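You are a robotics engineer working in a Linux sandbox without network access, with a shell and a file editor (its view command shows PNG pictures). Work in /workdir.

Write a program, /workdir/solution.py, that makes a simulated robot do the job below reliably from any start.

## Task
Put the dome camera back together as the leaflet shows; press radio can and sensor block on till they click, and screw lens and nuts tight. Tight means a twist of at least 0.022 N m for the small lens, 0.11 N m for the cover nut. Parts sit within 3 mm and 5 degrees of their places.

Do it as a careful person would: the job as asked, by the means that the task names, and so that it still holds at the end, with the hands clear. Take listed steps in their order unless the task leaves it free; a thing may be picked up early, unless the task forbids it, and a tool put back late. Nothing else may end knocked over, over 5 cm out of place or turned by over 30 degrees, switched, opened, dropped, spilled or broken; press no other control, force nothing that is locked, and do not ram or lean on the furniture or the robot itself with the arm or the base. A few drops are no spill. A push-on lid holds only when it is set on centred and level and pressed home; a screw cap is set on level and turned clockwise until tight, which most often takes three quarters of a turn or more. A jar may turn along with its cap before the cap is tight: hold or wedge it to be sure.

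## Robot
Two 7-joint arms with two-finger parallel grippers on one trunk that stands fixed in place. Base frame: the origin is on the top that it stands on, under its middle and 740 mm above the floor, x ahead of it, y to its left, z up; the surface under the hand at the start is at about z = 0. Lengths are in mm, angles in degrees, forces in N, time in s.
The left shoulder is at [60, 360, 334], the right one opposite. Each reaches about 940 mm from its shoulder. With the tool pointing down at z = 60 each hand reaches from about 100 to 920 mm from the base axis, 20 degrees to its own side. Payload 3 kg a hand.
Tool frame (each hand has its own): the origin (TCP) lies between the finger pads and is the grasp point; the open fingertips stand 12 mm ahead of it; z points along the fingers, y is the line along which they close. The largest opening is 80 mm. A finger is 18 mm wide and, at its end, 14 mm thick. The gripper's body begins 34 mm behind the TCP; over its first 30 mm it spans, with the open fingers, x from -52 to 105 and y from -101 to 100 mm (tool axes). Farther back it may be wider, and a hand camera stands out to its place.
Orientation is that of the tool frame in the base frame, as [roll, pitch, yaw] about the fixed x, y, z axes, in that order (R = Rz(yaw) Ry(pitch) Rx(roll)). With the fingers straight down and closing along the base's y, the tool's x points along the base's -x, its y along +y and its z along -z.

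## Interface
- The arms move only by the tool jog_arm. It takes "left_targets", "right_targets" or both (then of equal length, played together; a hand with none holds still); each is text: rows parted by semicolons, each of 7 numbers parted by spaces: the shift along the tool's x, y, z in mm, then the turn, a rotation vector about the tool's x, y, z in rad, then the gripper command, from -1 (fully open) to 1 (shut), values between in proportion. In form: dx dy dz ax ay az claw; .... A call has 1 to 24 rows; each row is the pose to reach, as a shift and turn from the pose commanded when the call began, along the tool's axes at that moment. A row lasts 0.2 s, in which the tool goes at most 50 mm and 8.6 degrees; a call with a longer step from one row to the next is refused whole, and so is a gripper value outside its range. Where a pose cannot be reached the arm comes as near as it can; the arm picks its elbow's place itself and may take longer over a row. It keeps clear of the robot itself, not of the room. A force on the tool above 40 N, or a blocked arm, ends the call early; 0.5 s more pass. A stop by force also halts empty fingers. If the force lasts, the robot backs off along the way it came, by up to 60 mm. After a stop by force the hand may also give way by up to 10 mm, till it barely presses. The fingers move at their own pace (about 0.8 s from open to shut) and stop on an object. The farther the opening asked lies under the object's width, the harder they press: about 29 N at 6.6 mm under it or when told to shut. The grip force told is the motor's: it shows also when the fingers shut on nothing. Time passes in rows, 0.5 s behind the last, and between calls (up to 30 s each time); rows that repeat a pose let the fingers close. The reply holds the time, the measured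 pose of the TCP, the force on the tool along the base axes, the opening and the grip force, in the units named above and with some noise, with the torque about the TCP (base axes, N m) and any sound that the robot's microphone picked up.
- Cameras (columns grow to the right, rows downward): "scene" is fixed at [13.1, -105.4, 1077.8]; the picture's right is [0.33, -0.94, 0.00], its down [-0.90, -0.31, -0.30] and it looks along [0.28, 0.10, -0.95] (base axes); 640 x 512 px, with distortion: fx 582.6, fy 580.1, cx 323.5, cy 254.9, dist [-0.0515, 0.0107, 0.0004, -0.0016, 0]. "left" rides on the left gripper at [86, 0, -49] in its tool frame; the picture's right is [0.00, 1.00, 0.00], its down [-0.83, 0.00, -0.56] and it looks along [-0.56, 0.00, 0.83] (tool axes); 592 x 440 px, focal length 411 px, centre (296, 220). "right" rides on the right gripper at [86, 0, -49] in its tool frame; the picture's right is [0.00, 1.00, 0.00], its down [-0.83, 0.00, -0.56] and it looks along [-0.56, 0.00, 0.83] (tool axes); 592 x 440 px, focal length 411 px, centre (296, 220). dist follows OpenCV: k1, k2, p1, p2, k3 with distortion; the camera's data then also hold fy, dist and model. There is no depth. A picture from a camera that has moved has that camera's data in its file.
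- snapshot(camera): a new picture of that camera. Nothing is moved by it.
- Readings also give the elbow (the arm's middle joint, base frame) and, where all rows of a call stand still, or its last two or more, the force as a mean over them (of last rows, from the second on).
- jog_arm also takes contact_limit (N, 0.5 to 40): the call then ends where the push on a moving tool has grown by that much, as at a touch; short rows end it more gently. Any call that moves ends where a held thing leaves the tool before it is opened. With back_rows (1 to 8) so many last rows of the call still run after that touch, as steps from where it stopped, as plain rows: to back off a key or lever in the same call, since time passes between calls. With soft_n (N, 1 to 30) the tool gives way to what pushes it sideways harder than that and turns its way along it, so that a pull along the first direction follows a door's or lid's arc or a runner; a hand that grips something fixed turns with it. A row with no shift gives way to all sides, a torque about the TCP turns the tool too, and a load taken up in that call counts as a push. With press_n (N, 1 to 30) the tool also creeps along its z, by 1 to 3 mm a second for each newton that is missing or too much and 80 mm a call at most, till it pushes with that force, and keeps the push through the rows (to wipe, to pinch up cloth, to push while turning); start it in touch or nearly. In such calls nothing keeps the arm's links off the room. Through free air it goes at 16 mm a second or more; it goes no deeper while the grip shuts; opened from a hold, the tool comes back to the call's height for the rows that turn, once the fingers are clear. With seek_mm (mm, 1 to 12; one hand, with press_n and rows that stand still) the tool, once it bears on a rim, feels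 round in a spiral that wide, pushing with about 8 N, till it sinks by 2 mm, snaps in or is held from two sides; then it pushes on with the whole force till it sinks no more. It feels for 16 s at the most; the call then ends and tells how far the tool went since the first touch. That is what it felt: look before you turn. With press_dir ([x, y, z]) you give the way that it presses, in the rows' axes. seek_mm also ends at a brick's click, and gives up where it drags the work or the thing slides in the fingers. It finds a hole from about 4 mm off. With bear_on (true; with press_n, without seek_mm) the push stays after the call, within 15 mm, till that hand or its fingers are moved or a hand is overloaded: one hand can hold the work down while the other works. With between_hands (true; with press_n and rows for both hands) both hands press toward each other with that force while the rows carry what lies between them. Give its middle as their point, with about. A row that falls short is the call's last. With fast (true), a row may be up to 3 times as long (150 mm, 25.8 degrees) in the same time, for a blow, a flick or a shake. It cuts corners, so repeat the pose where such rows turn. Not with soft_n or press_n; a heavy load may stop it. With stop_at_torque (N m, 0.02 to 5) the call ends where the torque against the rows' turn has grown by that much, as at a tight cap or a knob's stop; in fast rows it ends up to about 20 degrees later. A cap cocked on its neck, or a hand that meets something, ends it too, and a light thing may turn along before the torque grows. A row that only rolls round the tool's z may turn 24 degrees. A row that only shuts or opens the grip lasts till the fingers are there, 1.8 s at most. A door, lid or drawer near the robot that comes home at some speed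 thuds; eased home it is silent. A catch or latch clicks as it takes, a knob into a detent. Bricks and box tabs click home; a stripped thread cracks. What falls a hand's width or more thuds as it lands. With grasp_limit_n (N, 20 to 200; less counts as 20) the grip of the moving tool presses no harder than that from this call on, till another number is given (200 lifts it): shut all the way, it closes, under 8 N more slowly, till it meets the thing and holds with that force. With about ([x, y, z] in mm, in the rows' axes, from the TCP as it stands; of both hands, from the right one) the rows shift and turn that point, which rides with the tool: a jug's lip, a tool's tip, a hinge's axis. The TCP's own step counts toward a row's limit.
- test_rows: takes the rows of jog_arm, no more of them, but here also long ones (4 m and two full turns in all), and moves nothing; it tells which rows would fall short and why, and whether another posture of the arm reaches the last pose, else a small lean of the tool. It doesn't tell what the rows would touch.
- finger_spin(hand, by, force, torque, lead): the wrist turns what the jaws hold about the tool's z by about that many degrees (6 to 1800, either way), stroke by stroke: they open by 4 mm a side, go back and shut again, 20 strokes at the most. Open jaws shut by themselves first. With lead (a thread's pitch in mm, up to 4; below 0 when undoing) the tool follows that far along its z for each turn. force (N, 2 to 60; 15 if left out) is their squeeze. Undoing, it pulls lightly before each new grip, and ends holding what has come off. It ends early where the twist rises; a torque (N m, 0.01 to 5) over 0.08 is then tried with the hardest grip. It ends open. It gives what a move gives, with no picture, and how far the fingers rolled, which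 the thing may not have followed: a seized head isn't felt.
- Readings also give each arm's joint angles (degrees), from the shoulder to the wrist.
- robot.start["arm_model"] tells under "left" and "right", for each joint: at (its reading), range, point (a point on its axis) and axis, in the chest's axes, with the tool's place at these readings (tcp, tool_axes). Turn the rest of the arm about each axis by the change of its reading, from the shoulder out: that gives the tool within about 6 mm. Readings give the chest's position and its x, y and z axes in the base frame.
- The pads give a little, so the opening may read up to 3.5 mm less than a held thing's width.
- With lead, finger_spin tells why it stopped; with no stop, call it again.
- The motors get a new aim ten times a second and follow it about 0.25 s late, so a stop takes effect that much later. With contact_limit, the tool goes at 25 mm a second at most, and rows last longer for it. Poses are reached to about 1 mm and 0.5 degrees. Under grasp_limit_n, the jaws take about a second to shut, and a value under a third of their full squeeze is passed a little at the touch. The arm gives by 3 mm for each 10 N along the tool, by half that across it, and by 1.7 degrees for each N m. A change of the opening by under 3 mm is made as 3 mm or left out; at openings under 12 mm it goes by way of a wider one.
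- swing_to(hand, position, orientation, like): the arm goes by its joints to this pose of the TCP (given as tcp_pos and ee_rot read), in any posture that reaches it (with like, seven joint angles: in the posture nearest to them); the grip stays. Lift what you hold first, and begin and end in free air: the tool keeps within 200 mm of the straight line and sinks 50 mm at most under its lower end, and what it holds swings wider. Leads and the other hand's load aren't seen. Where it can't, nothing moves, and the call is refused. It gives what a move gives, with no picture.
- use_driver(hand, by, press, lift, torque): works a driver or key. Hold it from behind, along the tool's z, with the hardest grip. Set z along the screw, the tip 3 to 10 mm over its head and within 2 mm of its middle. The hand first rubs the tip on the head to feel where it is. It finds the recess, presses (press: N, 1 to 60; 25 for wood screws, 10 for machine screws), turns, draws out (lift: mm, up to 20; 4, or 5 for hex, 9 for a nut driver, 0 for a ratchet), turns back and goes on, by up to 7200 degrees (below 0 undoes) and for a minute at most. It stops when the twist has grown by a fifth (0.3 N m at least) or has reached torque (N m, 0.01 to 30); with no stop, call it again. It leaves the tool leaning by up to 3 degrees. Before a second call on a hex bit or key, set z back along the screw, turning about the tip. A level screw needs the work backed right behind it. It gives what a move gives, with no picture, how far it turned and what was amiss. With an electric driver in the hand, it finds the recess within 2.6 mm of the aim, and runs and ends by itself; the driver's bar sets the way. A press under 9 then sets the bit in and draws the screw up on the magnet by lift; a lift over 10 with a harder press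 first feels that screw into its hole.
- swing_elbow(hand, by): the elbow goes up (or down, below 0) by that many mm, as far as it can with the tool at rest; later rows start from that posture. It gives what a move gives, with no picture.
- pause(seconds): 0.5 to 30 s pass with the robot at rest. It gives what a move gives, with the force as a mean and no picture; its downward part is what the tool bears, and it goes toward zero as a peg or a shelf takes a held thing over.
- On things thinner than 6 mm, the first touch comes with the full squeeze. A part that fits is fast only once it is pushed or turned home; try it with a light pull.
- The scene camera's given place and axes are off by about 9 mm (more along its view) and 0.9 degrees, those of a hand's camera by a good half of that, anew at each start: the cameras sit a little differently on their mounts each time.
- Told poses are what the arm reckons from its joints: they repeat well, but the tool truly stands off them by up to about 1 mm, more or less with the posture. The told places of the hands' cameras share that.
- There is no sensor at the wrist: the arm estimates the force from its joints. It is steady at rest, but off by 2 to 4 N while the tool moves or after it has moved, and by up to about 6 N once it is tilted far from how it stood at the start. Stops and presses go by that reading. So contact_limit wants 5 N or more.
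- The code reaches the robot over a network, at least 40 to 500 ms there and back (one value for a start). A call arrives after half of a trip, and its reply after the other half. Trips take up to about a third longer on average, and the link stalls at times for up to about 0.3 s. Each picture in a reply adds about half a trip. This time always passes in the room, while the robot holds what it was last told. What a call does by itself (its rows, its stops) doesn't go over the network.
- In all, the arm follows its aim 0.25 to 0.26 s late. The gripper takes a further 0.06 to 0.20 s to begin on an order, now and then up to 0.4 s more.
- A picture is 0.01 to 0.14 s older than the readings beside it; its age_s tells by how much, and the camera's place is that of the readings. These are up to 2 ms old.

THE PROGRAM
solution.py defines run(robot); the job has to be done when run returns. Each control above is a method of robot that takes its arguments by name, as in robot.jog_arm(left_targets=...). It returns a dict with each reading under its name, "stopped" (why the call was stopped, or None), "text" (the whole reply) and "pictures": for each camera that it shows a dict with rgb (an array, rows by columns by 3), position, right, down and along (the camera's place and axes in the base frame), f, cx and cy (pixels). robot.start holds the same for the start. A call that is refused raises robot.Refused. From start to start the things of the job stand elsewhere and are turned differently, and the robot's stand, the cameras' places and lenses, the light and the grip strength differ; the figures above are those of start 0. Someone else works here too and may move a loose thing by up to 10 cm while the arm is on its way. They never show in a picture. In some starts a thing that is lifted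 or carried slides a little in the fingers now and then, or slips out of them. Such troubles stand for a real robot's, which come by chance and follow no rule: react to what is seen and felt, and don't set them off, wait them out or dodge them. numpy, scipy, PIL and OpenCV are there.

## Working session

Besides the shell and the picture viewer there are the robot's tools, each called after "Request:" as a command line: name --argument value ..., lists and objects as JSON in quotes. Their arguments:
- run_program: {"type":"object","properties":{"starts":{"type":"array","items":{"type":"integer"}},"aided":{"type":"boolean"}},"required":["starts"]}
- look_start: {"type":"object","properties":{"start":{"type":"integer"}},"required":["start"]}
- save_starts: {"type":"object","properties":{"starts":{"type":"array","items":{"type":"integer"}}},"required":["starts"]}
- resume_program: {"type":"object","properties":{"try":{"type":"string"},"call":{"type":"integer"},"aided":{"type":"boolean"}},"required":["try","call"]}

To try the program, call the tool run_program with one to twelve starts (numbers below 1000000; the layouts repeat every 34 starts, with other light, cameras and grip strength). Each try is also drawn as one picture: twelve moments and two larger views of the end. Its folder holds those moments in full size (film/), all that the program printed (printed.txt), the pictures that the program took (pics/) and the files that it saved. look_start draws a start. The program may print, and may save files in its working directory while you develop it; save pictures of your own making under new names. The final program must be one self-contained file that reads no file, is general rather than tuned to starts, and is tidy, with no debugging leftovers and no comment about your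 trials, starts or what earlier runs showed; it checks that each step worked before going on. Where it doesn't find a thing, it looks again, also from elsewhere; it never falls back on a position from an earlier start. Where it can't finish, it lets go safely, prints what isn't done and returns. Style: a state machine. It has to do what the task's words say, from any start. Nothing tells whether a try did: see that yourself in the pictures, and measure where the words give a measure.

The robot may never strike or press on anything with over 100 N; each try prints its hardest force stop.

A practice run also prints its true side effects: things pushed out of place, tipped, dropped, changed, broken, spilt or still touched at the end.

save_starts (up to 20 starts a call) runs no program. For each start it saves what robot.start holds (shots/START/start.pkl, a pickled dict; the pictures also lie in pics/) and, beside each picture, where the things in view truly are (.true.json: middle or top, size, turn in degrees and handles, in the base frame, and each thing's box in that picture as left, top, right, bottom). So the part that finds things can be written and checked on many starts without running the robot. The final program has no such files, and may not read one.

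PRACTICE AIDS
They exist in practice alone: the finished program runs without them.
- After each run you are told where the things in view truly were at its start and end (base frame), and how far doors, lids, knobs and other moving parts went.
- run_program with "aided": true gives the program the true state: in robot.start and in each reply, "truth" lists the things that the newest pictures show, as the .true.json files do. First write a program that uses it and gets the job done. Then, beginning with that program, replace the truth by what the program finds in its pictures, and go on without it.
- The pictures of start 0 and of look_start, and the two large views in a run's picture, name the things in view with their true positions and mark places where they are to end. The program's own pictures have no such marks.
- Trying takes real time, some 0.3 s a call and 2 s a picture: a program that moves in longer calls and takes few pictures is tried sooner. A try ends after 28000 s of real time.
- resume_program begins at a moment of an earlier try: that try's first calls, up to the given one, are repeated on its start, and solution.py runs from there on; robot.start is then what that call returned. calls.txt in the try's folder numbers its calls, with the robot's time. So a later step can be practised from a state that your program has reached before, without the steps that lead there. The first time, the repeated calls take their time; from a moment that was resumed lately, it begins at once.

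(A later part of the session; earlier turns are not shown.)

```bash
cd /workdir; cat src/f_room.py
```

```text
# ---------------------------------------------------------------- the room

# Fixed to the robot's stand: the camera post with its bracket, and the feet of the arms.
STAND = [Round(52, 0, 46), box(190, 62, 40, 104, at=(-15, 0)),
         *[box(188, 186, 0, 20, at=(-6, y)) for y in (-360, 360)],
         *[box(150, 150, 0, 70, at=(-20, y)) for y in (-360, 360)],
         *[Round(r, 0, z, at=(60, y)) for r, z in ((76, 40), (68, 100), (60, 300)) for y in (-360, 360)]]
# Fixed to the kit board, about the dome base: the board itself and its holders.
MAT = [box(330, 810, -MAT_TOP, 0, at=(55, 0))]
HOLDERS = [box(24, 26, 0, 5, at=(-60, 135)), Round(8, 0, 11, at=(-50, -137)), Round(8, 0, 4, at=(10, -137)),
           *[Round(3, 0, 5, at=(-60, y)) for y in (200, 245, 290)], *[Round(5, 0, 9, at=(30 + x, 255 + y)) for x, y in STUDS]]


class Room:
    """What the arms have to keep clear of: furniture, the parts fitted so far and the loose ones."""

    def __init__(self):
        self.board = None
        self.fitted, self.loose, self.taken_spots = [], [], []

    def move_assembly(self, before, after):
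        """Slides and turns the whole assembly as one of its parts has gone from before to after."""
        change = flat(*after.p[:2], 0, after.yaw) * flat(*before.p[:2], 0, before.yaw).inv()
        for thing in self.fitted:
            thing.pose = change * thing.pose

    def rest(self, kind, R, xy, lift=0.0):
        """The pose with these axes that has its middle over xy and lies on the mat or the table, or lift above."""
        pose = kind.resting(R, xy, 0.0)
        skin = pose(kind.skin)
        over_mat = MAT[0].distance_across(self.board.inv()(skin)[:, :2]) < -0.5
        return pose.shifted((max(0.0, (MAT_TOP * over_mat - skin[:, 2]).max()) + lift) * Z)

    def ceiling(self):
        """The height that clears all parts."""
        return max([68.0] + [thing.pose.p[2] + thing.kind.height for thing in self.fitted]) if self.board else 290.0

    def furniture_distances(self, points):
        """Distances to the robot's camera post, and to the leaflet and the walls."""
        z = points[..., 2]
        post = np.hypot(points[..., 0] + 0.2 * np.maximum(z - 100, 0), points[..., 1]) - 24
        others = np.full(z.shape, 1000.0)
        if self.board:
            x, y, _ = np.moveaxis(self.board.inv()(points), -1, 0)
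            leaflet = np.maximum.reduce([(229 - x) * 0.878 + z * 0.479, np.abs(y) - 213, z - 268])
            others = np.minimum.reduce([leaflet, y + 640, 435 - x])
        return np.array([np.minimum(post, distance_to(STAND[:2], points)), others])

    def ground_distance(self, points):
        return np.minimum(points[..., 2], distance_to(MAT + HOLDERS, self.board.inv()(points)))

    def clearance(self, balls, without=None):
        """How far the nearest of the balls is from the table and all that stands on it, up to 10 mm."""
        nearest = min(10.0, (self.furniture_distances(balls[:, :3]) - balls[:, 3]).min())
        low = balls[balls[:, 2] - balls[:, 3] < self.ceiling() + 10]
        if not len(low):
            return nearest
        points, radii = low[:, :3], low[:, 3]
        bodies = [(STAND[2:], Pose())]
        bodies += [thing.body for thing in self.fitted + self.loose if thing is not without
                   and (norm(points[:, :2] - thing.middle[:2]) - radii).min() < thing.kind.radius + 20]
        distances = [self.ground_distance(points)] + [distance_to(shape, pose.inv()(points)) for shape, pose in bodies]
        return min(nearest, (np.min(distances, 0) - radii).min())

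    def free_spots(self, radius, without):
        """Spots on the mat with room for a part and the fingers, those in easy reach of both hands first."""
        spots = self.board(grid(np.arange(-100, 220, 12), np.arange(-400, 400, 12), [1]))
        local = self.board.inv()(spots)
        room = np.minimum(distance_to(HOLDERS, local), 25 - MAT[0].distance_across(local[:, :2]) - 10)
        for thing in self.fitted + self.loose:
            if thing is not without:
                room = np.minimum(room, norm(spots[:, :2] - thing.middle[:2]) - thing.kind.radius)
        for spot in self.taken_spots:
            room = np.minimum(room, norm(spots[:, :2] - spot[:2]) - 20)
        cost = norm(spots[:, :2] - (self.board.p[0] + 140, 0)) + 6 * np.maximum(0, radius + 40 - room)
        chosen = []
        for index in np.argsort(cost):
            if room[index] > radius + 20 and all(norm(spots[index] - spot) > 35 for spot in chosen):
                chosen.append(spots[index])
            if len(chosen) == 6:
                break
        return chosen

    def open_ground(self, points):
        """Which points lie on the table, off the stand and the leaflet."""
        x, y, _ = self.board.inv()(points).T
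        return ((points[:, 0] > 0) & (x < 420) & (np.abs(y) < 640) & ((x < 235) | (np.abs(y) > 215)) & (np.hypot(x, y) > 80)
                & (distance_to(STAND, points * (1, 1, 0) + Z) > 3))


# ---------------------------------------------------------------- recognising parts

LEVEL_ENOUGH = 4.0
CONVINCING = 0.55


def colour_cast(views):
    """The camera's tint, judged by the green mat."""
    chroma = np.vstack([view.chroma[::4, ::4].reshape(-1, 2) for view in views])
    greenish = chroma[(chroma[:, 0] < -0.15) & (chroma[:, 1] < 0.1)]
    return np.median(greenish, 0) - HUES["mat"][0] if len(greenish) else np.zeros(2)


def hue_peaks(kind, view):
    """Pixels where a patch of the kind's colour and size lies on bare ground, best first."""
    centre = view.on_level(view.centre, MAT_TOP + kind.height / 2)
    size = max(3, round(0.8 * kind.radius * view.f / norm(centre - view.camera.p))) | 1
    own = view.colours[kind.hue] if kind.hue != "grey" else np.maximum.reduce(
        [view.colours[name] for name in ("grey", "dark", "violet")])
    own = own[::2, ::2]
    inner, outer = (cv2.blur(own, (side, side), borderType=cv2.BORDER_CONSTANT) for side in (size, 2 * size + 1))
    response = cv2.GaussianBlur(np.sqrt(np.maximum(inner, 0)) * (1 - (4 * outer - inner) / 3), (0, 0), size / 6)
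    rows, columns = np.nonzero((response >= cv2.dilate(response, np.ones((size, size)))) & (response > 0.3))
    order = np.argsort(-response[rows, columns])
    return 2.0 * np.c_[columns, rows][order]


def sought(shape, view, pose, mm, others=()):
    """(likeness, pose) of the best match within so many mm."""
    return view.search(shape, pose, round(mm * view.f / norm(pose.p - view.camera.p)) + 1, others)


def rated(kind, views, pose, others=()):
    likeness = np.mean([view.likeness(kind.shape, pose, 1, others).max() for view in views])
    return Thing(kind, pose, float(likeness) / kind.typical)


def spun_to_keys(kind, view, pose, others=()):
    """The pose turned about its axis till the marks on a round body match."""
    step = 75 / kind.radius
    poses = [pose * flat(0, 0, 0, yaw) for yaw in np.arange(0, kind.symmetry, step)]
    return max(poses, key=lambda turned: view.likeness(kind.keys, turned, 1, [(kind.shape, turned), *others]).max())


def sighting(kind, view, pose, others):
    """The Fit of a large part of the assembly, which may have been pushed and turned a little."""
    ends = STUD_ENDS if kind is COVER else []
    shape, keys = kind.shape + ends, kind.keys + ends
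    step = 3 * norm(pose.p - view.camera.p) / view.f
    span = np.arange(-9, 9 + step, step)
    shifts = grid(span, span, [0])

    def turned(start, most):
        angle = math.degrees(step / kind.radius)
        return [start * flat(0, 0, 0, yaw * angle) for yaw in range(-int(most / angle), int(most / angle) + 1)]

    def fitted(start):
        return Fit(shape, [view], start, (1, 1, 0, 0, 0, 1 if kind.symmetry else 0), (6, 4, 3, 2), others)

    starts = turned(pose, 8 if kind.symmetry and not keys else 0)
    evidence = np.array([view.evidence(shape, start, shifts, others) for start in starts]) - norm(shifts)
    best, shift = np.unravel_index(evidence.argmax(), evidence.shape)
    fit = fitted(starts[best].shifted(shifts[shift]))
    if keys:
        fit = fitted(max(turned(fit.pose, 16), key=lambda start: view.evidence(
            keys, start, np.zeros((1, 3)), [(shape, start), *others])[0] - 0.2 * start.angle_to(pose)))
    return max(fitted(pose), fit, key=lambda option: option.support)


def guesses(kind, view, spot, room, reach, others, fallen=False, tilted=False):
    """Poses on the view's ray to the spot that match best: upright, or else also fallen over, or also tilted."""
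    def tried(R, near, mm, lift=0.0):
        pose = room.rest(kind, R, near, lift)
        for _ in range(2):
            pose = room.rest(kind, R, view.on_level(view.project(near), pose(kind.middle)[2]), lift)
        return *sought(kind.shape, view, pose, mm, others), lift

    def best(options, count=1):
        return sorted(options, key=lambda option: -option[0])[:count]

    found = best((tried(R, spot, reach, lift) for R in kind.attitudes("upright") for lift in {0.0, kind.perch}),
                 4 if kind.symmetry == 360 else 1 + bool(kind.perch))
    if fallen:
        found += best((tried(R, spot, reach) for R in kind.attitudes("lying")), 4)
        found += best(tried(R, spot, reach) for R in kind.attitudes("inverted"))
    axes = [turn(Z, yaw) @ X for yaw in range(0, 360, 45)] + [Z, -Z]
    for option in [option for option in found if option[1].tilt < 135 and tilted]:
        for angle in (24, 14, 10, 6):
            _, pose, lift = option
            option, = best([option] + [tried(turn(axis, angle) @ pose.R, pose(kind.middle), 4, lift) for axis in axes])
        found.append(option)
    return [pose for _, pose, _ in found]


def crossing(views, points):
    """The point nearest to the rays from each view through its point."""
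    weights = [np.eye(3) - 0.999 * np.outer(ray, ray) for ray in (unit(p - v.camera.p) for v, p in zip(views, points))]
    return np.linalg.solve(sum(weights), sum(w @ p for w, p in zip(weights, points)))


def slid(kind, views, pose, others):
    """The Thing fitted to the views by sliding and turning it on its level."""
    return rated(kind, views, Fit(kind.shape, views, pose, (2, 2, 0.05, 0, 0, 6), (5, 3, 2), others).pose, others)


def refined(kind, views, pose, room, others):
    """Things near the pose as the views show them together: one fitted freely, and one set level if it nearly is."""
    seen = [sought(kind.shape, view, pose, 7, others)[1].p for view in views]
    free = Fit(kind.shape, views, Pose(crossing(views, seen), pose.R), (2, 2, 2, 6, 6, 6), (5, 4, 3, 2, 2), others).pose
    things = [rated(kind, views, free, others)]
    if free.tilt < 15:
        level = min((room.rest(kind, turn(Z, free.yaw), free(kind.middle), lift) for lift in {0.0, kind.perch}),
                    key=lambda resting: abs(resting.p[2] - free.p[2]))
        things.append(slid(kind, views, level, others))
    return things


def credit(thing, room):
    """A Thing's score, lessened the less likely its attitude is where it lies."""
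    tilt, over_edge = thing.pose.tilt, abs(MAT[0].distance_across(room.board.inv()(thing.middle)[:2])) < thing.kind.radius + 3
    if tilt < 0.01:
        return thing.score
    if tilt > 120:
        return 0.72 * thing.score
    return thing.score * (0.8 if tilt < LEVEL_ENOUGH else 0.93 if over_edge or tilt > 75 else 0.82)


def identify(kind, views, spot, room, reach, others=()):
    """The likeliest Thing of this kind near the spot, however it lies."""
    things = [thing for pose in guesses(kind, views[0], spot, room, reach, others, fallen=True, tilted=True)
              for thing in refined(kind, views, pose, room, others)]
    thing = max(things, key=lambda thing: credit(thing, room))
    if kind.keys:
        thing, = sorted(refined(kind, views, spun_to_keys(kind, views[0], thing.pose, others), room, others),
                        key=lambda thing: credit(thing, room))[-1:]
    return thing


def found_over(place, step, view, others):
    """The Thing that the view shows at the step's place, or else stuck on its way down to there."""
    def merit(thing):
        return thing.score - 0.15 * norm((thing.pose.p - place.p)[:2]) - 0.005 * (thing.pose.p - place.p)[2]

    seated = slid(step.kind, [view], place, others)
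    lifts = [] if merit(seated) > 0.5 and norm(seated.pose.p - place.p) < 1.3 else np.arange(2, step.entry + 2, 2.0)
    return max([seated] + [slid(step.kind, [view], place.shifted(lift * Z), others) for lift in lifts], key=merit)


def spot_things(view, kinds, room):
    """All that may be a loose part of these kinds in the view."""
    found, others = [], [thing.body for thing in room.fitted]
    for kind in kinds:
        spots = view.on_level(hue_peaks(kind, view), MAT_TOP + kind.height / 2)
        spots = spots[room.open_ground(spots) & view.shows(spots, others, border=8)]
        for spot in spots[:8 if kind.hue == "grey" else 4]:
            poses = guesses(kind, view, spot, room, 2 + kind.radius / 2, others, fallen=kind.tumbles and kind.radius < 21)
            thing = max((slid(kind, [view], pose, others) for pose in poses), key=lambda thing: credit(thing, room))
            found.append(Thing(kind, thing.pose, credit(thing, room)))
    return found


def sifted(things, wanted):
    """The surest things that do not overlap, large and coloured ones first; beyond those wanted, only very sure ones."""
    def rank(thing):
        return thing.score + 0.3 * (thing.kind.hue != "grey") + min(thing.score, CONVINCING) * min(thing.kind.radius / 25, 1)

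    kept = []
    for thing in sorted(things, key=rank, reverse=True):
        apart = all(norm((thing.middle - other.middle)[:2]) > 0.7 * (thing.kind.radius + other.kind.radius) for other in kept)
        surplus = sum(other.kind is thing.kind for other in kept) >= wanted.count(thing.kind)
        if apart and thing.kind in wanted and thing.score > (0.75 if surplus else 0.45 if thing.kind.hue == "grey" else 0.3):
            kept.append(thing)
    return kept
```

```bash
cd /workdir; sed -n 1,290p src/i_job.py
```

```text
# ---------------------------------------------------------------- calibrating the hands' cameras

# Views of the dome base as (yaw, pitch, distance, offset of the aim).
CALIBRATION_VIEWS = ((-45, 34, 230, (0, 0)), (-45, 0, 215, (20, 20)), (45, 10, 215, (-20, 20)),
                     (-135, 10, 215, (20, -20)), (135, 15, 215, (-20, -20)), (-90, 50, 225, (0, 0)))


def find_base(view):
    """(likeness, pose) of the dome base's rim, which stands near the middle of the mat."""
    mat = np.argwhere(cv2.blur(view.colours["mat"], (15, 15)) > 0.9)[:, ::-1]
    middle = np.median(view.on_level(mat, MAT_TOP), 0) if len(mat) else np.zeros(3)
    spots = view.on_level(hue_peaks(BASE, view)[:12], MAT_TOP)
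    found = [sought(BASE_RIM, view, Pose(spot), 45) for spot in (middle, *spots)]
    return max(found, key=lambda pair: pair[0] - max(0.0, norm(pair[1].p - middle) - 120) / 500)


def calibrated(views, base):
    """(mount, pose of the base, support) that make all views of the dome base agree."""
    seen = []
    for view in views:
        depths = [base.shifted(depth * view.camera.R[:, 2]) for depth in range(-18, 19, 2)]
        _, pose = max((sought(BASE_RIM, view, pose, 48) for pose in depths), key=lambda pair: pair[0])
        if not seen:
            base = Pose(base.p, spun_to_keys(BASE, view, pose).R)
        seen.append(Fit(BASE.shape, [view], Pose(pose.p, base.R), (5, 5, 8, 0, 0, 2), (4, 3, 2, 2)).pose.p)
    rows = np.vstack([*(np.c_[-view.tool.R, np.eye(3)] for view in views), vec(0, 0, 0, 0, 0, 3)])
    shift, place = np.linalg.lstsq(rows, np.r_[np.ravel(seen), 3 * MAT_TOP], rcond=None)[0].reshape(2, 3)
    mount, base = GIVEN_MOUNT.shifted(shift), Pose(place, base.R)

    def placed(x, view):
        return base.nudged(np.r_[x[6:9], 0, 0, x[9]]), view.tool * mount.nudged(x[:6])

    x, support, _ = fit_edges(BASE.shape, views, placed, (5, 5, 5, 0.01, 0.01, 0.01, 5, 5, 0.3, 0.02), (5, 4, 3, 2, 2))
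    return mount.nudged(x[:6]), placed(x, views[0])[0], support


# ---------------------------------------------------------------- the job

# Where the hands look for parts, about the dome base: at first, and when one is missing.
SURVEY_SPOTS = ((110, 330), (-160, 290), (-170, 90), (110, 110), (110, -110), (-170, -90), (-160, -290), (110, -330))
SEARCH_SPOTS = [(x, y) for x in (-30, -250, 170) for y in (-430, -210, 0, 210, 430)]
TOUCH, CLICK_FORCES = 6.0, (22.0, 30.0)
SEATED = 2.0
WIGGLES = (1.3, 2.3)
STROKE, STROKE_PLAY = 230.0, 5.5
MOST_SETBACKS = 10


class Attempt:
    """How far the work on one part has come.

    placed: it has been let go on the assembly. fast: it has clicked or is tight. sighted: the assembly has been
    seen anew for it. turned: the degrees that it has been screwed on by.
    """

    def __init__(self):
        self.setbacks = self.stagings = self.turned = 0
        self.placed = self.fast = self.sighted = False


class Job:
    """A state machine: each state is a method that returns the next one, or raises a Setback."""

    def __init__(self, robot):
        self.body, self.room = Body(robot), Room()
        self.pilot = Pilot(self.body, self.room)
        self.grasps = Grasps(self.pilot)
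        self.steps, self.attempt = list(STEPS), Attempt()
        self.uncalibrated = list(self.body.hands)
        self.thing = self.plan = self.views = None
        self.doubted = []

    def run(self):
        state = self.wake
        while state and self.attempt.setbacks < MOST_SETBACKS + 6:
            state = self.advance(state)
        for step in self.steps:
            print(f"Not done: {step.kind.name}")

    def advance(self, state):
        try:
            return state()
        except Setback as setback:
            print(f"Setback: {setback}")
            self.attempt.setbacks += 1
            return self.recover

    @property
    def step(self):
        return self.steps[0]

    @property
    def hand(self):
        return self.plan.hand

    @property
    def host(self):
        return next(thing for thing in self.room.fitted if thing.kind is self.step.host)

    @property
    def landmark(self):
        """The topmost of the large parts of the assembly."""
        return [thing for thing in self.room.fitted if thing.kind in (BASE, MAINBOARD, COVER)][-1]

    @property
    def goal(self):
        return self.host.pose * self.step.place

    def around(self, *without):
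        return [thing.body for thing in self.room.fitted if thing not in without]

    def carried(self, view):
        return [(hand.held.kind.shape, view.tool * hand.held.pose) for hand in self.body.hands if hand.held]

    def look_at(self, target, distance, hands=None, **directions):
        """(hand, view) of the target from above, or None where no hand can take one."""
        found = self.pilot.viewpoint(hands or self.body.hands, target, distance, **directions)
        if not found:
            return None
        self.pilot.travel(*found)
        return found[0], found[0].look()

    # Getting to know the scene

    def wake(self):
        for hand in self.body.hands:
            self.pilot.swing(hand, ASIDE)
        return self.locate

    def locate(self):
        view = self.body.overview()
        view.cast = colour_cast([view])
        likeness, pose = find_base(view)
        if likeness < 0.2:
            raise Setback("the dome base is not in sight")
        self.room.board, self.room.fitted = pose, [Thing(BASE, pose)]
        self.uncalibrated = list(self.body.hands)
        return self.calibrate

    def calibrate(self):
        hand, base = self.uncalibrated[0], self.room.fitted[0]
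        hand.mount, hand.offset = GIVEN_MOUNT, np.zeros(3)
        mirror = np.sign(hand.arm.shoulder[1])
        looks = [self.look_at(base.pose.p + (*aim, 17), distance, [hand], yaws=[mirror * yaw + change for change in (0, 20, -20)],
                              pitches=[pitch, pitch - 12]) for yaw, pitch, distance, aim in CALIBRATION_VIEWS]
        views = [view for _, view in filter(None, looks)]
        if len(views) < 4:
            raise Setback(f"the {hand.name} camera cannot view the dome base")
        hand.cast = colour_cast(views)
        for view in views:
            view.cast = hand.cast
        mount, pose, support = calibrated(views, base.pose)
        first = len(self.uncalibrated) == len(HANDS)
        if support < 0.5 or not (first or norm(base.pose.p - pose.p) < 6):
            raise Setback(f"the {hand.name} camera's views of the dome base disagree")
        if first:
            base.pose = flat(*pose.p[:2], MAT_TOP, pose.yaw)
            self.room.board = Pose(base.pose.p)
        hand.mount, hand.offset = mount, base.pose.p - pose.p
        self.uncalibrated.remove(hand)
        return self.calibrate if self.uncalibrated else self.survey

    def note(self, view):
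        """Adds the parts in the view to the known loose ones."""
        wanted = [step.kind for step in self.steps]
        things = spot_things(view, dict.fromkeys(wanted), self.room)
        for thing in things:
            thing.score -= 0.25 * sum(kind is thing.kind and norm(spot - thing.middle[:2]) < 12 for kind, spot in self.doubted)
        self.room.loose = sifted(self.room.loose + things, wanted)

    def scan(self, target, **directions):
        look = self.look_at(target, 330, **directions)
        if look:
            self.note(look[1])

    def survey(self):
        for x, y in SURVEY_SPOTS:
            self.scan(self.room.board((x, y, 0)))
        return self.choose

    def candidates(self):
        return sorted((thing for thing in self.room.loose if thing.kind is self.step.kind), key=lambda thing: -thing.score)

    def search(self):
        """Looks for the missing part, first where it was last."""
        spots = self.room.board([(x, y, 0) for x, y in (*SURVEY_SPOTS, *SEARCH_SPOTS)])
        if self.thing:
            last = self.thing.middle * (1, 1, 0)
            spots = [last, *sorted(spots, key=lambda spot: norm(spot - last))]
        for spot in spots:
            self.scan(spot, yaws=[yaw + 45 * self.attempt.setbacks for yaw in range(0, 360, 30)])
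            if self.candidates():
                return self.choose
        self.doubted = []
        raise Setback(f"the {self.step.kind.name} is not in sight")

    def sight(self, view, thing, guess=None, hiding=()):
        """Corrects the place of the whole assembly by where the view shows this part of it; tells whether it does."""
        fit = sighting(thing.kind, view, guess or thing.pose, [*self.around(thing), *self.carried(view), *hiding])
        seen = fit.count > 100 and fit.support > (0.45 if thing.kind in (MAINBOARD, LINER) else 0.33)
        if seen:
            self.room.move_assembly(thing.pose, fit.pose)
        return seen

    def relocate(self):
        """Looks for the assembly from higher up, since it is not seen where it stood."""
        landmark, before = self.landmark, self.landmark.pose
        look = self.look_at(landmark.middle, 340, [self.hand], yaws=[yaw + 45 * self.attempt.setbacks for yaw in range(0, 360, 30)])
        if not look:
            raise Setback("the hand cannot look at the assembly")
        view = look[1]
        _, guess = max((sought(landmark.kind.shape, view, before * flat(0, 0, 0, yaw), 120, self.carried(view))
                        for yaw in range(-45, 46, 3)), key=lambda pair: pair[0])
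        if not (self.sight(view, landmark) or self.sight(view, landmark, guess)):
            raise Setback("the assembly is not in sight")
        self.attempt.sighted = norm(landmark.pose.p - before.p) < 10 and landmark.pose.angle_to(before) < 10
        if self.hand.held:
            return self.carry if self.attempt.sighted else self.stage
        return self.inspect

    # Taking a part

    def choose(self):
        if not self.steps:
            return self.finish
        if not self.candidates():
            return self.search
        self.thing = self.candidates()[0]
        return self.inspect

    def recognised(self, thing):
        """Puts the Thing in the place of the one looked for; tells whether it is convincing and of the kind wanted."""
        self.room.loose = [other for other in self.room.loose if other is not self.thing]
        if thing.score >= CONVINCING:
            self.room.loose.append(thing)
            if thing.kind is self.step.kind:
                self.thing = thing
                return True
        self.doubted.append((self.step.kind, self.thing.middle[:2]))
        return False

    def rivals(self, thing):
        """The kinds still to come that may be taken for this doubtful Thing."""
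        kinds = dict.fromkeys(step.kind for step in self.steps if thing.score < 0.9 and step.kind is not thing.kind)
        return [kind for kind in kinds if kind.hue == thing.kind.hue and 0.75 < kind.radius / thing.kind.radius < 1.33]

    def make_plan(self, hands):
        plan = self.grasps.plan(self.thing, self.goal, hands, 180 + 400 * self.attempt.stagings)
        if not plan:
            raise Setback(f"no grasp fits the {self.step.kind.name}")
        self.plan = plan

    def inspect(self):
        kind, spot = self.step.kind, self.thing.middle
        look = self.look_at(spot, 165 + 1.1 * kind.radius, pitches=(22, 34, 10, 48, 0, -12)) or self.look_at(spot, 280)
        if not look:
            raise Setback(f"no hand can look at the {kind.name}")
        hand, view = look
        self.views = [view]
        thing = identify(kind, self.views, spot, self.room, 14, self.around())
        if thing.score > 0.7 * CONVINCING and (thing.pose.tilt > 0.1 or thing.score < 0.8):
            yaw = Pose(R=view.tool.R @ pointing_down()).yaw
            look = self.look_at(thing.middle, 165 + 1.1 * kind.radius, [hand], pitches=(0, 10, -12, 22),
                                yaws=[yaw + change for change in (60, -60, 90, -90, 35, -35, 130, -130)])
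            self.views += [look[1]] if look else []
            thing = identify(kind, self.views, thing.middle, self.room, 6, self.around())
        rivals = [identify(rival, self.views, thing.middle, self.room, 6, self.around()) for rival in self.rivals(thing)]
        if not self.recognised(max([thing, *rivals], key=lambda option: credit(option, self.room) + 0.1 * (option is thing))):
            return self.search
        self.make_plan(self.body.hands)
        return self.preview if kind is COVER and self.plan.direct else self.approach

    def preview(self):
        """Sights the assembly with the hand still empty, before a part that will hide it."""
        self.pilot.travel(self.hand, self.plan.put.q)
        self.attempt.sighted = self.sight(self.hand.look(), self.host) or self.attempt.sighted
        return self.approach if self.attempt.sighted else self.relocate

    def approach(self):
        """Looks once more from right above the grasp."""
        self.pilot.travel(self.hand, self.plan.pick.q)
        self.views = [self.views[0], self.hand.look()]
        things = refined(self.step.kind, self.views, self.thing.pose, self.room, self.around())
        thing = max(things, key=lambda thing: credit(thing, self.room))
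        if thing.pose.tilt < 0.1:
            thing = slid(thing.kind, self.views[-1:], thing.pose, self.around())
        if not self.recognised(rated(thing.kind, self.views[-1:], thing.pose, self.around())):
            return self.search
```

```bash
cd /workdir; sed -n 290,560p src/i_job.py
```

```text
            return self.search
        self.make_plan([self.hand])
        return self.pick

    def pick(self):
        hand, plan, station, kind = self.hand, self.plan, self.plan.pick, self.step.kind
        if np.abs(hand.q - station.q).max() > 10:
            self.pilot.travel(hand, station.q)
        hand.opening = min(FULL_GAP, plan.width + PICK_PLAY)
        hand.go(station.hover)
        hand.go(station.pose.shifted(26 * station.up), stride=15)
        for height, stride in ((6, 5), (0, 3)):
            touched = hand.move(station.pose.shifted(height * station.up), stride, contact_limit=TOUCH)
            if touched and norm(hand.pose.p - station.pose.p) > 2.5:
                self.grasps.failed.append(station.pose)
                self.note(self.views[0])
                raise Setback(f"the fingers met something beside the {kind.name}")
        hand.settle()
        held = hand.pose.inv() * self.thing.pose
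        if kind.soft:
            hand.grip(plan.width + 4)
        hand.grip(plan.width - 1.2 if kind.soft else 0, grasp_limit_n=200)
        if not plan.width - (5 if plan.direct else 14) < hand.gap < plan.width + (2 if plan.direct else 6):
            self.grasps.failed.append(station.pose)
            raise Setback(f"the fingers did not close on the {kind.name}")
        squared = (station.pose.inv() * flat(*self.thing.pose.p, self.thing.pose.yaw)).R if plan.direct else held.R
        hand.held = Thing(kind, Pose(held.p * (1, not plan.direct, 1), squared))
        self.room.loose = [other for other in self.room.loose if other is not self.thing]
        if self.attempt.placed and self.step.thread:
            return self.screw
        self.attempt.placed = False
        hand.go(hand.pose.shifted(10 * station.up), stride=4)
        self.pilot.rise(hand, station.up)
        return self.carry

    def gripping(self, hand):
        return hand.gap > min(hand.held.kind.section[:2]) - 6

    def check_hold(self):
        if not self.gripping(self.hand):
            raise Setback(f"the {self.step.kind.name} has left the fingers")

    def carry(self):
        self.check_hold()
        self.pilot.travel(self.hand, self.plan.put.q)
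        self.check_hold()
        return self.align if self.plan.direct else self.set_down

    def stage(self):
        """Changes the plan to setting the held part down, on a free spot or else where it lay."""
        plan = self.plan
        plan.put = self.grasps.setting_down(self.hand, self.hand.held, plan.width, plan.setting, None) or plan.pick
        plan.direct = False
        return self.carry

    def unhand(self):
        hand = self.hand
        if hand.held:
            self.thing, hand.held = Thing(hand.held.kind, hand.pose * hand.held.pose), None

    def withdraw(self, hand, play, up=Z):
        hand.grip(max(hand.gap, min(hand.gap, self.plan.width) + play))
        hand.go(hand.pose.shifted(12 * up), stride=5)
        self.pilot.rise(hand, up)
        hand.grip(FULL_GAP)

    def bare(self, view, spot, radius):
        """Whether nothing but mat shows round the spot."""
        span = np.arange(-radius - 8, radius + 8, 2.0)
        points = spot + grid(span, span, [0])
        shown = view.shows(points, self.carried(view) + self.around()).reshape(len(span), -1)
        points = points[(cv2.erode(np.uint8(shown), np.ones((9, 9))).ravel() > 0) & (norm(points - spot) < radius)]
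        return not len(points) or np.sum(view.sample(view.project(points), view.colours["mat"]) < 0.5) < 15

    def set_down(self):
        hand, station = self.hand, self.plan.put
        spot = (station.pose * hand.held.pose)(hand.held.kind.middle) * (1, 1, 0) + MAT_TOP * Z
        if station is not self.plan.pick and not self.bare(hand.look(), spot, hand.held.kind.radius + 14):
            self.room.taken_spots.append(spot)
            return self.stage
        hand.go(station.pose.shifted(14 * station.up), stride=20)
        hand.move(station.pose.shifted(-3 * Z), stride=3, contact_limit=5)
        self.unhand()
        self.room.loose.append(self.thing)
        self.attempt.stagings += 1
        self.attempt.setbacks += self.attempt.stagings > 3
        self.withdraw(hand, PICK_PLAY + 4, station.up)
        return self.inspect if self.attempt.setbacks < MOST_SETBACKS else self.finish

    # Fitting a part

    def sight_held(self, view, hand):
        """Corrects the held part's pose, which may have slid along the fingers; tells whether it shows there."""
        held = hand.held
        fit = max((Fit(held.kind.shape, [view], view.tool * held.pose.shifted(slide * Z), (0.04, 0.2, 1, 0, 0.05, 0.5),
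                       (5, 4, 3, 2), axes=view.tool.R) for slide in np.arange(-3, 9, 1.5)), key=lambda fit: fit.support)
        if fit.support > 0.38:
            held.pose = view.tool.inv() * fit.pose
        return fit.support > 0.38

    def seat(self):
        """The tool pose that has the held part in its place, turned as near as may be to how it is held now."""
        held, goal = self.hand.held, self.goal
        spin = (goal.inv() * self.hand.pose * held.pose).yaw
        spin -= wrap(spin, held.kind.symmetry) if held.kind.symmetry else 0
        return goal * flat(0, 0, 0, spin) * held.pose.inv()

    def height(self):
        """How far the held part is above its place."""
        return self.hand.pose.p[2] - self.seat().p[2]

    def align(self):
        hand = self.hand
        hand.go(self.seat().shifted((self.step.entry + 10) * Z), stride=20)
        view = hand.look()
        if not self.sight_held(view, hand):
            raise Setback(f"the {self.step.kind.name} does not sit in the fingers as it should")
        if not self.sight(view, self.host) and not self.attempt.sighted:
            return self.relocate
        hand.go(self.seat().shifted((self.step.entry + 6.5) * Z), stride=5)
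        for lift in (5, 3.5, 2):
            miss = self.seat().shifted((self.step.entry + lift) * Z).p - hand.pose.p
            hand.go(hand.pose.shifted(miss * (0.5, 0.5, 1)))
        return self.insert

    def sink(self):
        """Lowers the held part till it bears on something; tells whether it has come down to its landing."""
        hand, step = self.hand, self.step
        depth = self.height() - step.landing + (4.0 if step.thread else 0.5 if step.kind.soft else 1.5)
        hand.move(hand.pose.shifted(-max(depth, 0.0) * Z), stride=1.8, contact_limit=TOUCH)
        self.check_hold()
        return self.height() < step.landing + SEATED

    def insert(self):
        """Sinks the part into its place; where it catches, eases it in by wider and wider circles."""
        hand, step, self.body.heard = self.hand, self.step, ""
        landed = self.sink()
        for radius in WIGGLES:
            if not landed:
                hand.wiggle(radius, math.degrees(0.5 * radius / step.kind.radius))
                landed = self.sink()
            if not landed and self.sight_held(hand.look(), hand):
                landed = self.height() < step.landing + SEATED
        if not landed and self.attempt.setbacks >= 2:
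            hand.jog([Pose()] * 2, press_n=8, seek_mm=3)
            landed = self.sink()
        if not landed and self.height() > min(step.entry - 4, 9):
            raise Setback(f"the {step.kind.name} does not go into its place")
        if step.thread and self.height() < step.landing - 3:
            raise Setback(f"the {step.kind.name} has missed its thread")
        self.room.move_assembly(self.seat(), Pose(hand.pose.p, self.seat().R))
        return self.click if step.clicks else self.screw if step.thread else self.release

    def click(self):
        for force in CLICK_FORCES:
            self.hand.jog([Pose()] * 10, press_n=force)
            if "snap" in self.body.heard:
                break
        self.hand.jog([Pose()] * 5, press_n=3)
        self.attempt.fast = "snap" in self.body.heard or self.height() < 0.6
        if not self.attempt.fast:
            raise Setback(f"the {self.step.kind.name} did not click home")
        return self.release

    def screw(self):
        """Runs the part down its thread with a light grip, to just short of its seat."""
        hand, thread, attempt = self.hand, self.step.thread, self.attempt
        self.unhand()
        attempt.placed = True
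        hand.grip(self.plan.width + STROKE_PLAY)
        hand.roll(hand.roll_left())
        while attempt.turned < 360 * thread.turns - 50:
            forth = min(STROKE, 360 * thread.turns - 30 - attempt.turned)
            stopped = hand.stroke(min(STROKE / 2 - hand.roll_left(), STROKE + 20), forth, self.plan.width + STROKE_PLAY,
                                  thread.pitch * forth / 360, grasp_limit_n=20)
            attempt.turned += forth
            if stopped or hand.gap < self.plan.width - 4:
                raise Setback(f"the {self.step.kind.name} does not run down its thread")
        return self.tighten

    def tighten(self):
        """Turns till the twist has risen twice running, with the jaws closing along the rim to keep off the middle."""
        hand, thread, risen = self.hand, self.step.thread, 0
        outward = self.goal.p - self.host.pose.p
        for _ in range(7):
            if not risen:
                hand.grip(self.plan.width + STROKE_PLAY, grasp_limit_n=200)
                roll = hand.roll_left() - 45
                hand.roll(roll + wrap(signed_angle(Z, outward * (1, 1, 0), hand.pose.R[:, 1]) + 45 - roll, 180))
            stopped = self.body.call("finger_spin", hand=hand.name, by=90, force=thread.squeeze, torque=thread.twist,
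                                     lead=thread.pitch)
            risen = risen + 1 if "twist" in (stopped or "") else 0
            if risen == 2:
                self.attempt.fast = True
                return self.release
        raise Setback(f"the {self.step.kind.name} does not get tight")

    def release(self):
        self.unhand()
        self.attempt.placed = True
        self.withdraw(self.hand, RELEASE_PLAY)
        return self.verify

    def verify(self):
        """Looks whether the part sits in its place; one that is only near it is taken again."""
        view, step, attempt = self.hand.look(), self.step, self.attempt
        self.sight(view, self.landmark, hiding=[self.thing.body])
        place = self.goal * flat(0, 0, 0, (self.goal.inv() * self.thing.pose).yaw)
        if step.thread:
            place.p[:2] = self.thing.pose.p[:2]
        thing = found_over(place, step, view, self.around())
        offset, seen = place.inv() * thing.pose, thing.score > 0.45
        home = offset.p[2] < 2.5 and norm(offset.p[:2]) < 2.2
        if attempt.fast if (step.clicks or step.thread) and (home or not seen) else seen and home:
            self.room.fitted.append(thing if seen else Thing(step.kind, place))
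            self.steps.pop(0)
            self.attempt, self.thing, self.doubted = Attempt(), None, []
            return self.choose
        attempt.fast, attempt.placed = False, seen
        self.thing = Thing(step.kind, thing.pose.shifted(max(0.0, step.landing - offset.p[2]) * Z * bool(step.thread)))
        if not seen:
            self.room.loose.append(self.thing)
            raise Setback(f"the {step.kind.name} is not at its place")
        put = self.plan.put
        pose = Pose(self.thing.pose.p + (step.kind.tips + FINGERTIP) * Z, put.pose.R)
        self.plan.pick = Station(0, pose, pose.shifted((put.hover.p[2] - pose.p[2]) * Z), put.q)
        attempt.setbacks += 1
        return self.pick if attempt.setbacks < MOST_SETBACKS else self.finish

    # Trouble and the end

    def recover(self):
        """Gets the hands into free air and decides where to go on."""
        attempt, lost = self.attempt, False
        for hand in self.body.hands:
            if hand.held and not (self.gripping(hand) and (not hand.held.kind.soft or self.sight_held(hand.look(), hand))):
                self.thing = Thing(hand.held.kind, self.room.rest(hand.held.kind, np.eye(3), hand.pose.p), CONVINCING)
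                self.room.loose.append(self.thing)
                hand.held, lost = None, True
            if hand.held or hand.gap > FULL_GAP - 1:
                self.pilot.rise(hand)
            else:
                self.withdraw(hand, RELEASE_PLAY)
        if self.plan and self.hand.held:
            if attempt.setbacks > MOST_SETBACKS + 1:
                return self.abandon
            return self.carry if attempt.setbacks % 2 and attempt.setbacks < MOST_SETBACKS else self.stage
        if attempt.setbacks >= MOST_SETBACKS:
            return self.finish
        if self.uncalibrated:
            return self.wake
        return self.verify if attempt.placed else self.inspect if lost else self.choose

    def abandon(self):
        """Lowers a part that cannot be taken anywhere till it bears on what is below, and lets go of it."""
        self.hand.move(self.hand.pose.shifted(-self.hand.pose.p[2] * Z), stride=4, contact_limit=TOUCH)
        self.unhand()
        self.withdraw(self.hand, PICK_PLAY)
        return self.finish

    def finish(self):
        self.attempt.setbacks = max(self.attempt.setbacks, MOST_SETBACKS)
        for hand in self.body.hands:
            self.pilot.swing(hand, PARKED)
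        return None


def run(robot):
    Job(robot).run()
```

```bash
cd /workdir; cat src/c_shapes.py | sed -n 1,170p; cat dev/t37.py dev/t38.py dev/p_rows.py dev/t8.py dev/t35.py dev/t36.py
```

```text
# ---------------------------------------------------------------- shapes

# An edge point is a row: position, direction, tone (1 if brighter on its left seen from above, -1 if darker, else 0).

def circle(x, y, z, r, step, tone=0):
    angles = np.linspace(0, 2 * np.pi, max(12, 4 * round(1.5 * r / step)), endpoint=False)
    c, s, zero = np.cos(angles), np.sin(angles), np.zeros_like(angles)
    return np.stack([x + r * c, y + r * s, zero + z, -s, c, zero, zero + tone], 1)


def line(a, b, step, tone=0):
    a, b = np.array(a, float), np.array(b, float)
    count = max(1, round(norm(b - a) / step) - 1)
    rows = np.tile([*a, *unit(b - a), tone], (count, 1))
    rows[:, :3] += np.arange(1, count + 1)[:, None] * (b - a) / (count + 1)
    return rows


def slab_span(start, rate, low, high):
    """The stretch of each ray start + t * rate that lies between low and high."""
    rate = np.where(np.abs(rate) < 1e-9, 1e-9, rate)
    a, b = (low - start) / rate, (high - start) / rate
    return np.minimum(a, b), np.maximum(a, b)


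class Piece:
    """An upright extrusion. rims names the edges that show; top and wall name the colours of its faces.

    A shape is a list of pieces. A piece of no height is a mark on a face, and a clear one hides nothing.
    """

    def __init__(self, z0, z1, rims="top foot side", tone=0, top=None, wall=None, clear=False):
        self.z0, self.z1, self.rims, self.tone = z0, z1, rims.split(), tone
        self.top, self.wall, self.solid = top, wall, z1 > z0
        self.opaque = self.solid and not clear

    def levels(self):
        return [(z, up) for z, up, name in ((self.z1, 1, "top"), (self.z0, -1, "foot")) if name in self.rims]

    def distance(self, points):
        across = self.distance_across(points[..., :2])
        along = np.maximum(self.z0 - points[..., 2], points[..., 2] - self.z1)
        return np.hypot(np.maximum(across, 0), np.maximum(along, 0)) + np.minimum(np.maximum(across, along), 0)

    def skin(self, step):
        """Points over the piece's outer wall."""
        heights = np.linspace(self.z0, self.z1, 2 + int((self.z1 - self.z0) / step))
        return np.vstack([self.loop(1.0, z, step) for z in heights])

    def patches(self, step):
        """(colour, points) pairs on the faces."""
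        top = [self.loop(share, self.z1 + 0.1, step) for share in (0.35, 0.65)]
        wall = [self.loop(1.02, self.z0 + share * (self.z1 - self.z0), step) for share in (0.35, 0.65)]
        return [(colour, np.vstack(points)) for colour, points in ((self.top, top), (self.wall, wall)) if colour]


class Round(Piece):
    """A cylinder, hollow if it has a bore."""

    def __init__(self, r, z0, z1, bore=0.0, at=(0, 0), **options):
        super().__init__(z0, z1, **options)
        self.r, self.bore, self.at = r, bore, np.array(at, float)

    def loop(self, share, z, step):
        return circle(*self.at, z, self.bore + share * (self.r - self.bore), step)[:, :3]

    def distance_across(self, points):
        radius = norm(points - self.at)
        return np.maximum(radius - self.r, self.bore - radius) if self.bore else radius - self.r

    def edges(self, eye, step):
        rows = [circle(*self.at, z, r, step, self.tone * up * out)
                for z, up in self.levels() for r, out in ((self.r, 1), (self.bore, -1)) if r]
        away = eye[:2] - self.at
        if "side" in self.rims and norm(away) > 1.02 * self.r:
            for sign in (-1, 1):
                angle = math.atan2(away[1], away[0]) + sign * math.acos(self.r / norm(away))
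                x, y = self.at + self.r * vec(math.cos(angle), math.sin(angle))
                rows.append(line((x, y, self.z0), (x, y, self.z1), step))
        return rows

    def _span(self, start, ray, r):
        p, d = start[:, :2] - self.at, ray[:, :2]
        a, b = dot(d, d) + 1e-12, dot(p, d)
        root = np.sqrt(np.maximum(b * b - a * (dot(p, p) - r * r), 0))
        return (-b - root) / a, (-b + root) / a

    def hides(self, start, ray):
        near, far = slab_span(start[:, 2], ray[:, 2], self.z0 + 0.05, self.z1 - 0.05)
        enter, leave = self._span(start, ray, self.r - 0.05)
        near, far = np.maximum(np.maximum(near, enter), 0), np.minimum(far, leave)
        inside = np.maximum(far - near, 0)
        if self.bore:
            enter, leave = self._span(start, ray, self.bore + 0.05)
            inside -= np.maximum(np.minimum(far, leave) - np.maximum(near, enter), 0)
        return inside > 0.01


class Prism(Piece):
    """A prism over a convex outline (counter-clockwise)."""

    def __init__(self, outline, z0, z1, **options):
        super().__init__(z0, z1, **options)
        self.outline = np.array(outline, float)
        self.sides = list(zip(self.outline, np.roll(self.outline, -1, 0)))
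        self.normals = unit(np.array([(b[1] - a[1], a[0] - b[0]) for a, b in self.sides]))
        self.offsets = dot(self.outline, self.normals)

    def loop(self, share, z, step):
        middle = self.outline.mean(0)
        rim = np.vstack([np.linspace(a, b, 1 + int(share * norm(b - a) / step), endpoint=False) for a, b in self.sides])
        return np.c_[middle + share * (rim - middle), np.full(len(rim), z)]

    def distance_across(self, points):
        beyond = points @ self.normals.T - self.offsets
        farthest = beyond.max(-1)
        return np.where(farthest > 0, norm(np.maximum(beyond, 0)), farthest) if len(self.sides) == 4 else farthest

    def edges(self, eye, step):
        rows = [line((*a, z), (*b, z), step, self.tone * up) for z, up in self.levels() for a, b in self.sides]
        if "side" in self.rims:
            rows += [line((*a, self.z0), (*a, self.z1), step) for a in self.outline]
        return rows

    def hides(self, start, ray):
        near, far = slab_span(start[:, 2], ray[:, 2], self.z0 + 0.05, self.z1 - 0.05)
        enter, leave = slab_span(start[:, :2] @ self.normals.T, ray[:, :2] @ self.normals.T, -1e4, self.offsets - 0.05)
        return np.minimum(far, leave.min(1)) - np.maximum(np.maximum(near, enter.max(1)), 0) > 0.01


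def box(length, width, z0, z1, at=(0, 0), **options):
    corners = [(at[0] + i * length / 2, at[1] + j * width / 2) for i, j in ((1, 1), (-1, 1), (-1, -1), (1, -1))]
    return Prism(corners, z0, z1, **options)


def ring_mark(r, z, **options):
    return Round(r, z, z, rims="top", **options)


def box_mark(length, width, z, **options):
    return box(length, width, z, z, rims="top", **options)


def hidden_by(shape, points, eye):
    rays = unit(eye - points)
    hidden = np.zeros(len(points), bool)
    for piece in shape:
        if piece.opaque:
            hidden |= piece.hides(points, rays)
    return hidden


def distance_to(shape, points):
    return np.min([piece.distance(points) for piece in shape if piece.solid], 0)


def skin_of(shape, step):
    return np.vstack([piece.skin(step) for piece in shape if piece.solid])


def finger_shape(gap):
    return [box(19, depth, z0, z1, at=(0, side * (gap / 2 + inner + depth / 2)))
            for side in (-1, 1) for inner, depth, z0, z1 in ((0, 15, -8, 12.5), (6, 22, -34, -8))]
from vis import *
import re
from collections import Counter
rows=[];C=Counter()
for s in (1,9):
    model,cp,ca,D=pickle.load(open(f'../runs/022_start{s}/rows.pkl','rb'))
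    for name,own,gap,q,S,a,b,R,text in D:
        m=re.search(r'would fall short: (row [\d, ]+) \(row (\d): ([^;]*); short by ([\d.]+) mm and ([\d.]+) deg',text)
        if not m: C['none']+=1; continue
        C[own,m[2],re.sub(r'[\d, ]+',' ',m[3])]+=1
        if m[2]=='2' and "robot's body" in m[3]:
            p=b+unit(a-b)*float(m[4]); rows.append((own,gap,Pose(p-S*(1,1,0),R),float(m[5]),name,q))
pickle.dump([(o,g,P.p,P.R,d,n,q) for o,g,P,d,n,q in rows],open('/tmp/rows.pkl','wb'))
for k,v in C.most_common(): print(k,v)
print(D[0][-1])
links=[(334-drop,r) for drop, r in ((320, 80), (280, 72), (240, 66), (200, 62), (160, 60), (120, 60), (70, 60))]
zs,rs=np.array(links,float).T
by={}
for own,gap,P,deg,name,q in rows:
    B=outfit(gap); c=P(B[:,:3]); d=np.hypot(norm(c[:,:2])[:,None],c[:,2:3]-zs)-rs-B[:,3:4]
    i,j=np.unravel_index(d.argmin(),d.shape); grp='fing' if i>=len(HAND_BALLS) else 'front' if i<24 else 'mid' if i<31 else 'back' if i<35 else 'ear' if i<37 else 'cam%d'%i
    by.setdefault((grp,int(j),own),[]).append(d.min())
for k in sorted(by):
    if len(by[k])>3: print(k,len(by[k]),np.percentile(by[k],[0,10,50,90,100]).round())
from vis import *
rows=[(o,g,Pose(p,R),d,n,q) for o,g,p,R,d,n,q in pickle.load(open('/tmp/rows.pkl','rb'))]
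A=[]
for own,gap,P,deg,name,q in rows:
    B=HAND_BALLS; c=P(B[:,:3]); d=norm(c[:,:2])-B[:,3]
    for i in (37,31+int(d[31:35].argmin())):
        n=P.R.T@unit(-c[i]*(1,1,0)); others=np.delete(d,[i] if i==37 else range(31,35))[:].copy()
        A.append((i==37,math.degrees(math.atan2(n[2],abs(n[0]))),math.degrees(math.asin(n[1])),d[i],others[:30].min(),c[i,2],np.sign(n[0])))
A=np.array(A)
for cam in (1,0):
  print('cam' if cam else 'back')
  for lo in range(-40,70,10):
    for y0,y1 in ((0,20),(20,40),(40,70)):
        m=(A[:,0]==cam)&(A[:,1]>=lo)&(A[:,1]<lo+10)&(np.abs(A[:,2])>=y0)&(np.abs(A[:,2])<y1)&(A[:,6]==(1 if cam else -1))&(A[:,3]<125)
        if m.sum(): print(lo,y0,m.sum(),np.sort(A[m,3]).round()[:14], 'free-of-others', np.sort(A[m&(A[:,4]>109),3]).round()[:8])
def run(robot):
    _N['model'] = robot.start['arm_model']; J = _N['job'] = Job(robot); J.wake(); J.locate(); P = J.pilot
    rng = np.random.default_rng(5+int(abs(J.room.board.p[1])*100)+int(abs(robot.start['right_tcp_pos'][0]*10))); D = []
    def row(step, gap): return " ".join(f"{v:.4f}" for v in (*step.p, *rotvec(step.R), 1 - 2*gap/80))
    if J.room.board.p[1] < -100:
        hand = J.body.hands[0]
        for pitch, roll, gap in ((0,0,25),(-24,0,25),(-30,0,25),(-36,0,25),(-45,0,25),(-60,0,25),(48,0,25),(54,0,25),(60,0,25),(68,0,25),(0,30,25),(-30,14,25),(54,14,25),(0,14,80),(0,14,25)):
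            for yaw in (0, 180, 30, -30, 150, -150):
                pose = Pose((470, 430, 140), pointing_down(yaw) @ turn(X, roll) @ turn(Y, pitch)); f = P.posture(hand, pose)
                if f and f[0] < 120: break
            P.travel(hand, f[1]); hand.grip(gap); B = outfit(gap); low = (pose(B[:, :3])[:, 2] - B[:, 3]); k = low.argmin(); z = 140 - low.min()
            hand.move(Pose((470, 430, z + 12), pose.R), 20); why = hand.move(Pose((470, 430, z - 25), pose.R), 1.6, contact_limit=5); hand.settle()
            print(pitch, roll, gap, 'cam z %.0f' % (pose.R[2] @ vec(88, 0, -52)), 'ball', k, 'model %.1f' % z, 'touch %.1f' % hand.pose.p[2], hand.read('wrist_force'), bool(why))
            hand.move(pose, 30)
    for hand, own in ((1,1),(0,0),(0,1),(1,0)):
      hand = J.body.hands[hand]; S = (hand if own else J.body.other(hand)).arm.shoulder; n = 0
      for k in range(100):
        if n >= 4: break
        az0 = rng.uniform(-10, 90) if own else rng.uniform(40, 90)
        u = turn(Z, az0*-np.sign(S[1])) @ X; cam_in = n % 2; yaw0 = math.degrees(math.atan2(u[1], u[0])) + 180*(not cam_in)
        start = Pose(S*(1,1,0) + u*300 + 150*Z, pointing_down(yaw0, 40 if cam_in else -24)); f = P.posture(hand, start)
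        if not f or f[0] > 150 or P.leeway(hand, f[1], outfit(80)).min() < 5: continue
        gap = rng.choice([25, 45])
        try: P.travel(hand, f[1]); hand.grip(gap)
        except Setback as e: continue
        n += 1; here = hand.pose
        for i in range(36):
            az = (az0 + rng.uniform(-20, 20))*-np.sign(S[1]); u = turn(Z, az) @ X
            yaw = az + 180*(not cam_in) + rng.uniform(-60, 60)*rng.uniform()
            pitch = rng.choice([24, 36, 48, 54, 60] if cam_in else [-12, -24, -30, -36])
            R = pointing_down(yaw, pitch) @ turn(X, rng.choice([0, 0, 0, 0, 14, -14])); z = rng.choice([14, 22, 30, 70, 110])
            a, b = (Pose(S*(1,1,0) + u*r + z*Z, R) for r in (230, 60))
            r = robot.test_rows(**{hand.name + '_targets': row(here.inv()*a, gap) + '; ' + row(here.inv()*b, gap)})
            D.append((hand.name, own, gap, hand.q, S, a.p, b.p, R, r['text']))
        pickle.dump((_N['model'], robot.start['chest position'], robot.start['chest axes'], D), open('rows.pkl', 'wb'))
    print(len(D), time.time() - _N['t0'])
from vis import *
import json,os
from t7 import NM
class FakeRobot:
    Refused=Exception
    def __init__(s,st): s.start=st
def layout(s):
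    st=pickle.load(open(f'../shots/{s}/start.pkl','rb')); T={}
    for f in glob.glob(f'../shots/{s}/**/*.true.json',recursive=True):
        d=json.load(open(f)); d=d if isinstance(d,list) else d.get('things',d)
        for t in d: T[t['name'],tuple(t['centre'])]=t
    return st,list(T.values())
def thing_of(t,board):
    K=NM[t['name']]; yaw=t['yaw']+{POWER:180,COVER:90,DESICCANT:90}.get(K,0)
    if K is MAINBOARD: yaw=-90
    c=np.array(t['centre']); R=turn(Z,yaw)
    if t['tilt']:
        l=board.inv()(c); out=-X if l[0]<-80 and abs(l[1])<390 else (Y*np.sign(l[1]) if abs(l[1])>380 else X)
        R=turn(np.cross(Z,out),t['tilt'])@R
    th=Thing(K,K.resting(R,c,t['foot_top_z'][0]+(3 if K is POWER and t['tilt'] else 0)))
    if t['tilt']>80: th=Thing(K,K.resting(R,c,0 if c[2]<K.height/2+6 and board.inv()(c)[0]<-110 else 8))
    if K is MAINBOARD: th.pose=th.pose.shifted(vec(0,9,0))
    return th
def world(s):
    st,T=layout(s); body=Body(FakeRobot(st)); room=Room()
    c=[t for t in T if t['name']=='camera mainboard'][0]['centre']; room.board=flat(c[0]-39,c[1]-255,8)
    room.fitted=[Thing(BASE,room.board)]; room.loose=[thing_of(t,room.board) for t in T if t['name'] in NM]
    return body,room
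if __name__=='__main__':
  for s in map(int,sys.argv[1:]):
    try: body,room=world(s)
    except IndexError: print(s,'no mainboard'); continue
    G=Grasps(Pilot(body,room)); o=''; t0=time.time()
    for step in STEPS:
        host=[t for t in room.fitted if t.kind is step.host][0]; goal=host.pose*step.place
        th=[t for t in room.loose if t.kind is step.kind]
        if th:
            p=G.plan(th[0],goal,body.hands,180)
            if not p: o+=f' [{step.kind.name} NONE {th[0].middle.round()} t{th[0].pose.tilt:.0f}]'
            elif p.direct: o+=' '+p.hand.name[0]+'%.0f'%p.cost
            else: o+=f' ({step.kind.name[:5]} {p.hand.name[0]} t{th[0].pose.tilt:.0f} c{p.pick.cost:.0f})'
            room.loose.remove(th[0])
        else: o+=' -'
        room.fitted.append(Thing(step.kind,goal))
    print(s,round(time.time()-t0),o,flush=True)
from t8 import *
def setq(body,name,q): body.reading=dict(body.reading); body.reading[f'{name}_joint angles']=list(q)
body,room=world(9); P=Pilot(body,room); G=Grasps(P); L,R=body.hands
setq(body,'left',PARKED); setq(body,'right',PARKED)
room.fitted.append(Thing(COVER,room.board*flat(0,0,13.8))); room.fitted.append(Thing(BUBBLE,room.board*flat(0,0,43)))
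for at in ((232,-323,8),(242,-390,8),(100,-200,0),(123,-10,0),(131,-34,0),(166,-324,0),(200,-440,8),(150,-250,0)):
  room.loose=[th:=Thing(NUT,flat(*at))]; print(at)
  for hand in (L,R):
    t=time.time()
    for p in (G.direct(th,room.board*flat(61,0,48),[hand]),G.fetch(th,[hand])):
      if p:
        try: r=len(P.route(p.hand,p.pick.q))
        except Setback: r='NOWAY'
        print('  ',p.hand.name,p.direct,round(p.cost),round(p.pick.cost),p.pick.q.round(),p.pick.pose.R[:,2],r)
from t8 import *
out=[]
for s in range(34):
    st,T=layout(s)
    for t in T:
        c=np.array(t['centre']); r=np.hypot(c[0]-60,abs(c[1])-360); rp=np.hypot(c[0],c[1])
        if r<185 or rp<150: out.append((round(r),s,t['name'],t['centre'],t['yaw'],t['tilt'],round(rp)))
for o in sorted(out): print(*o)
```

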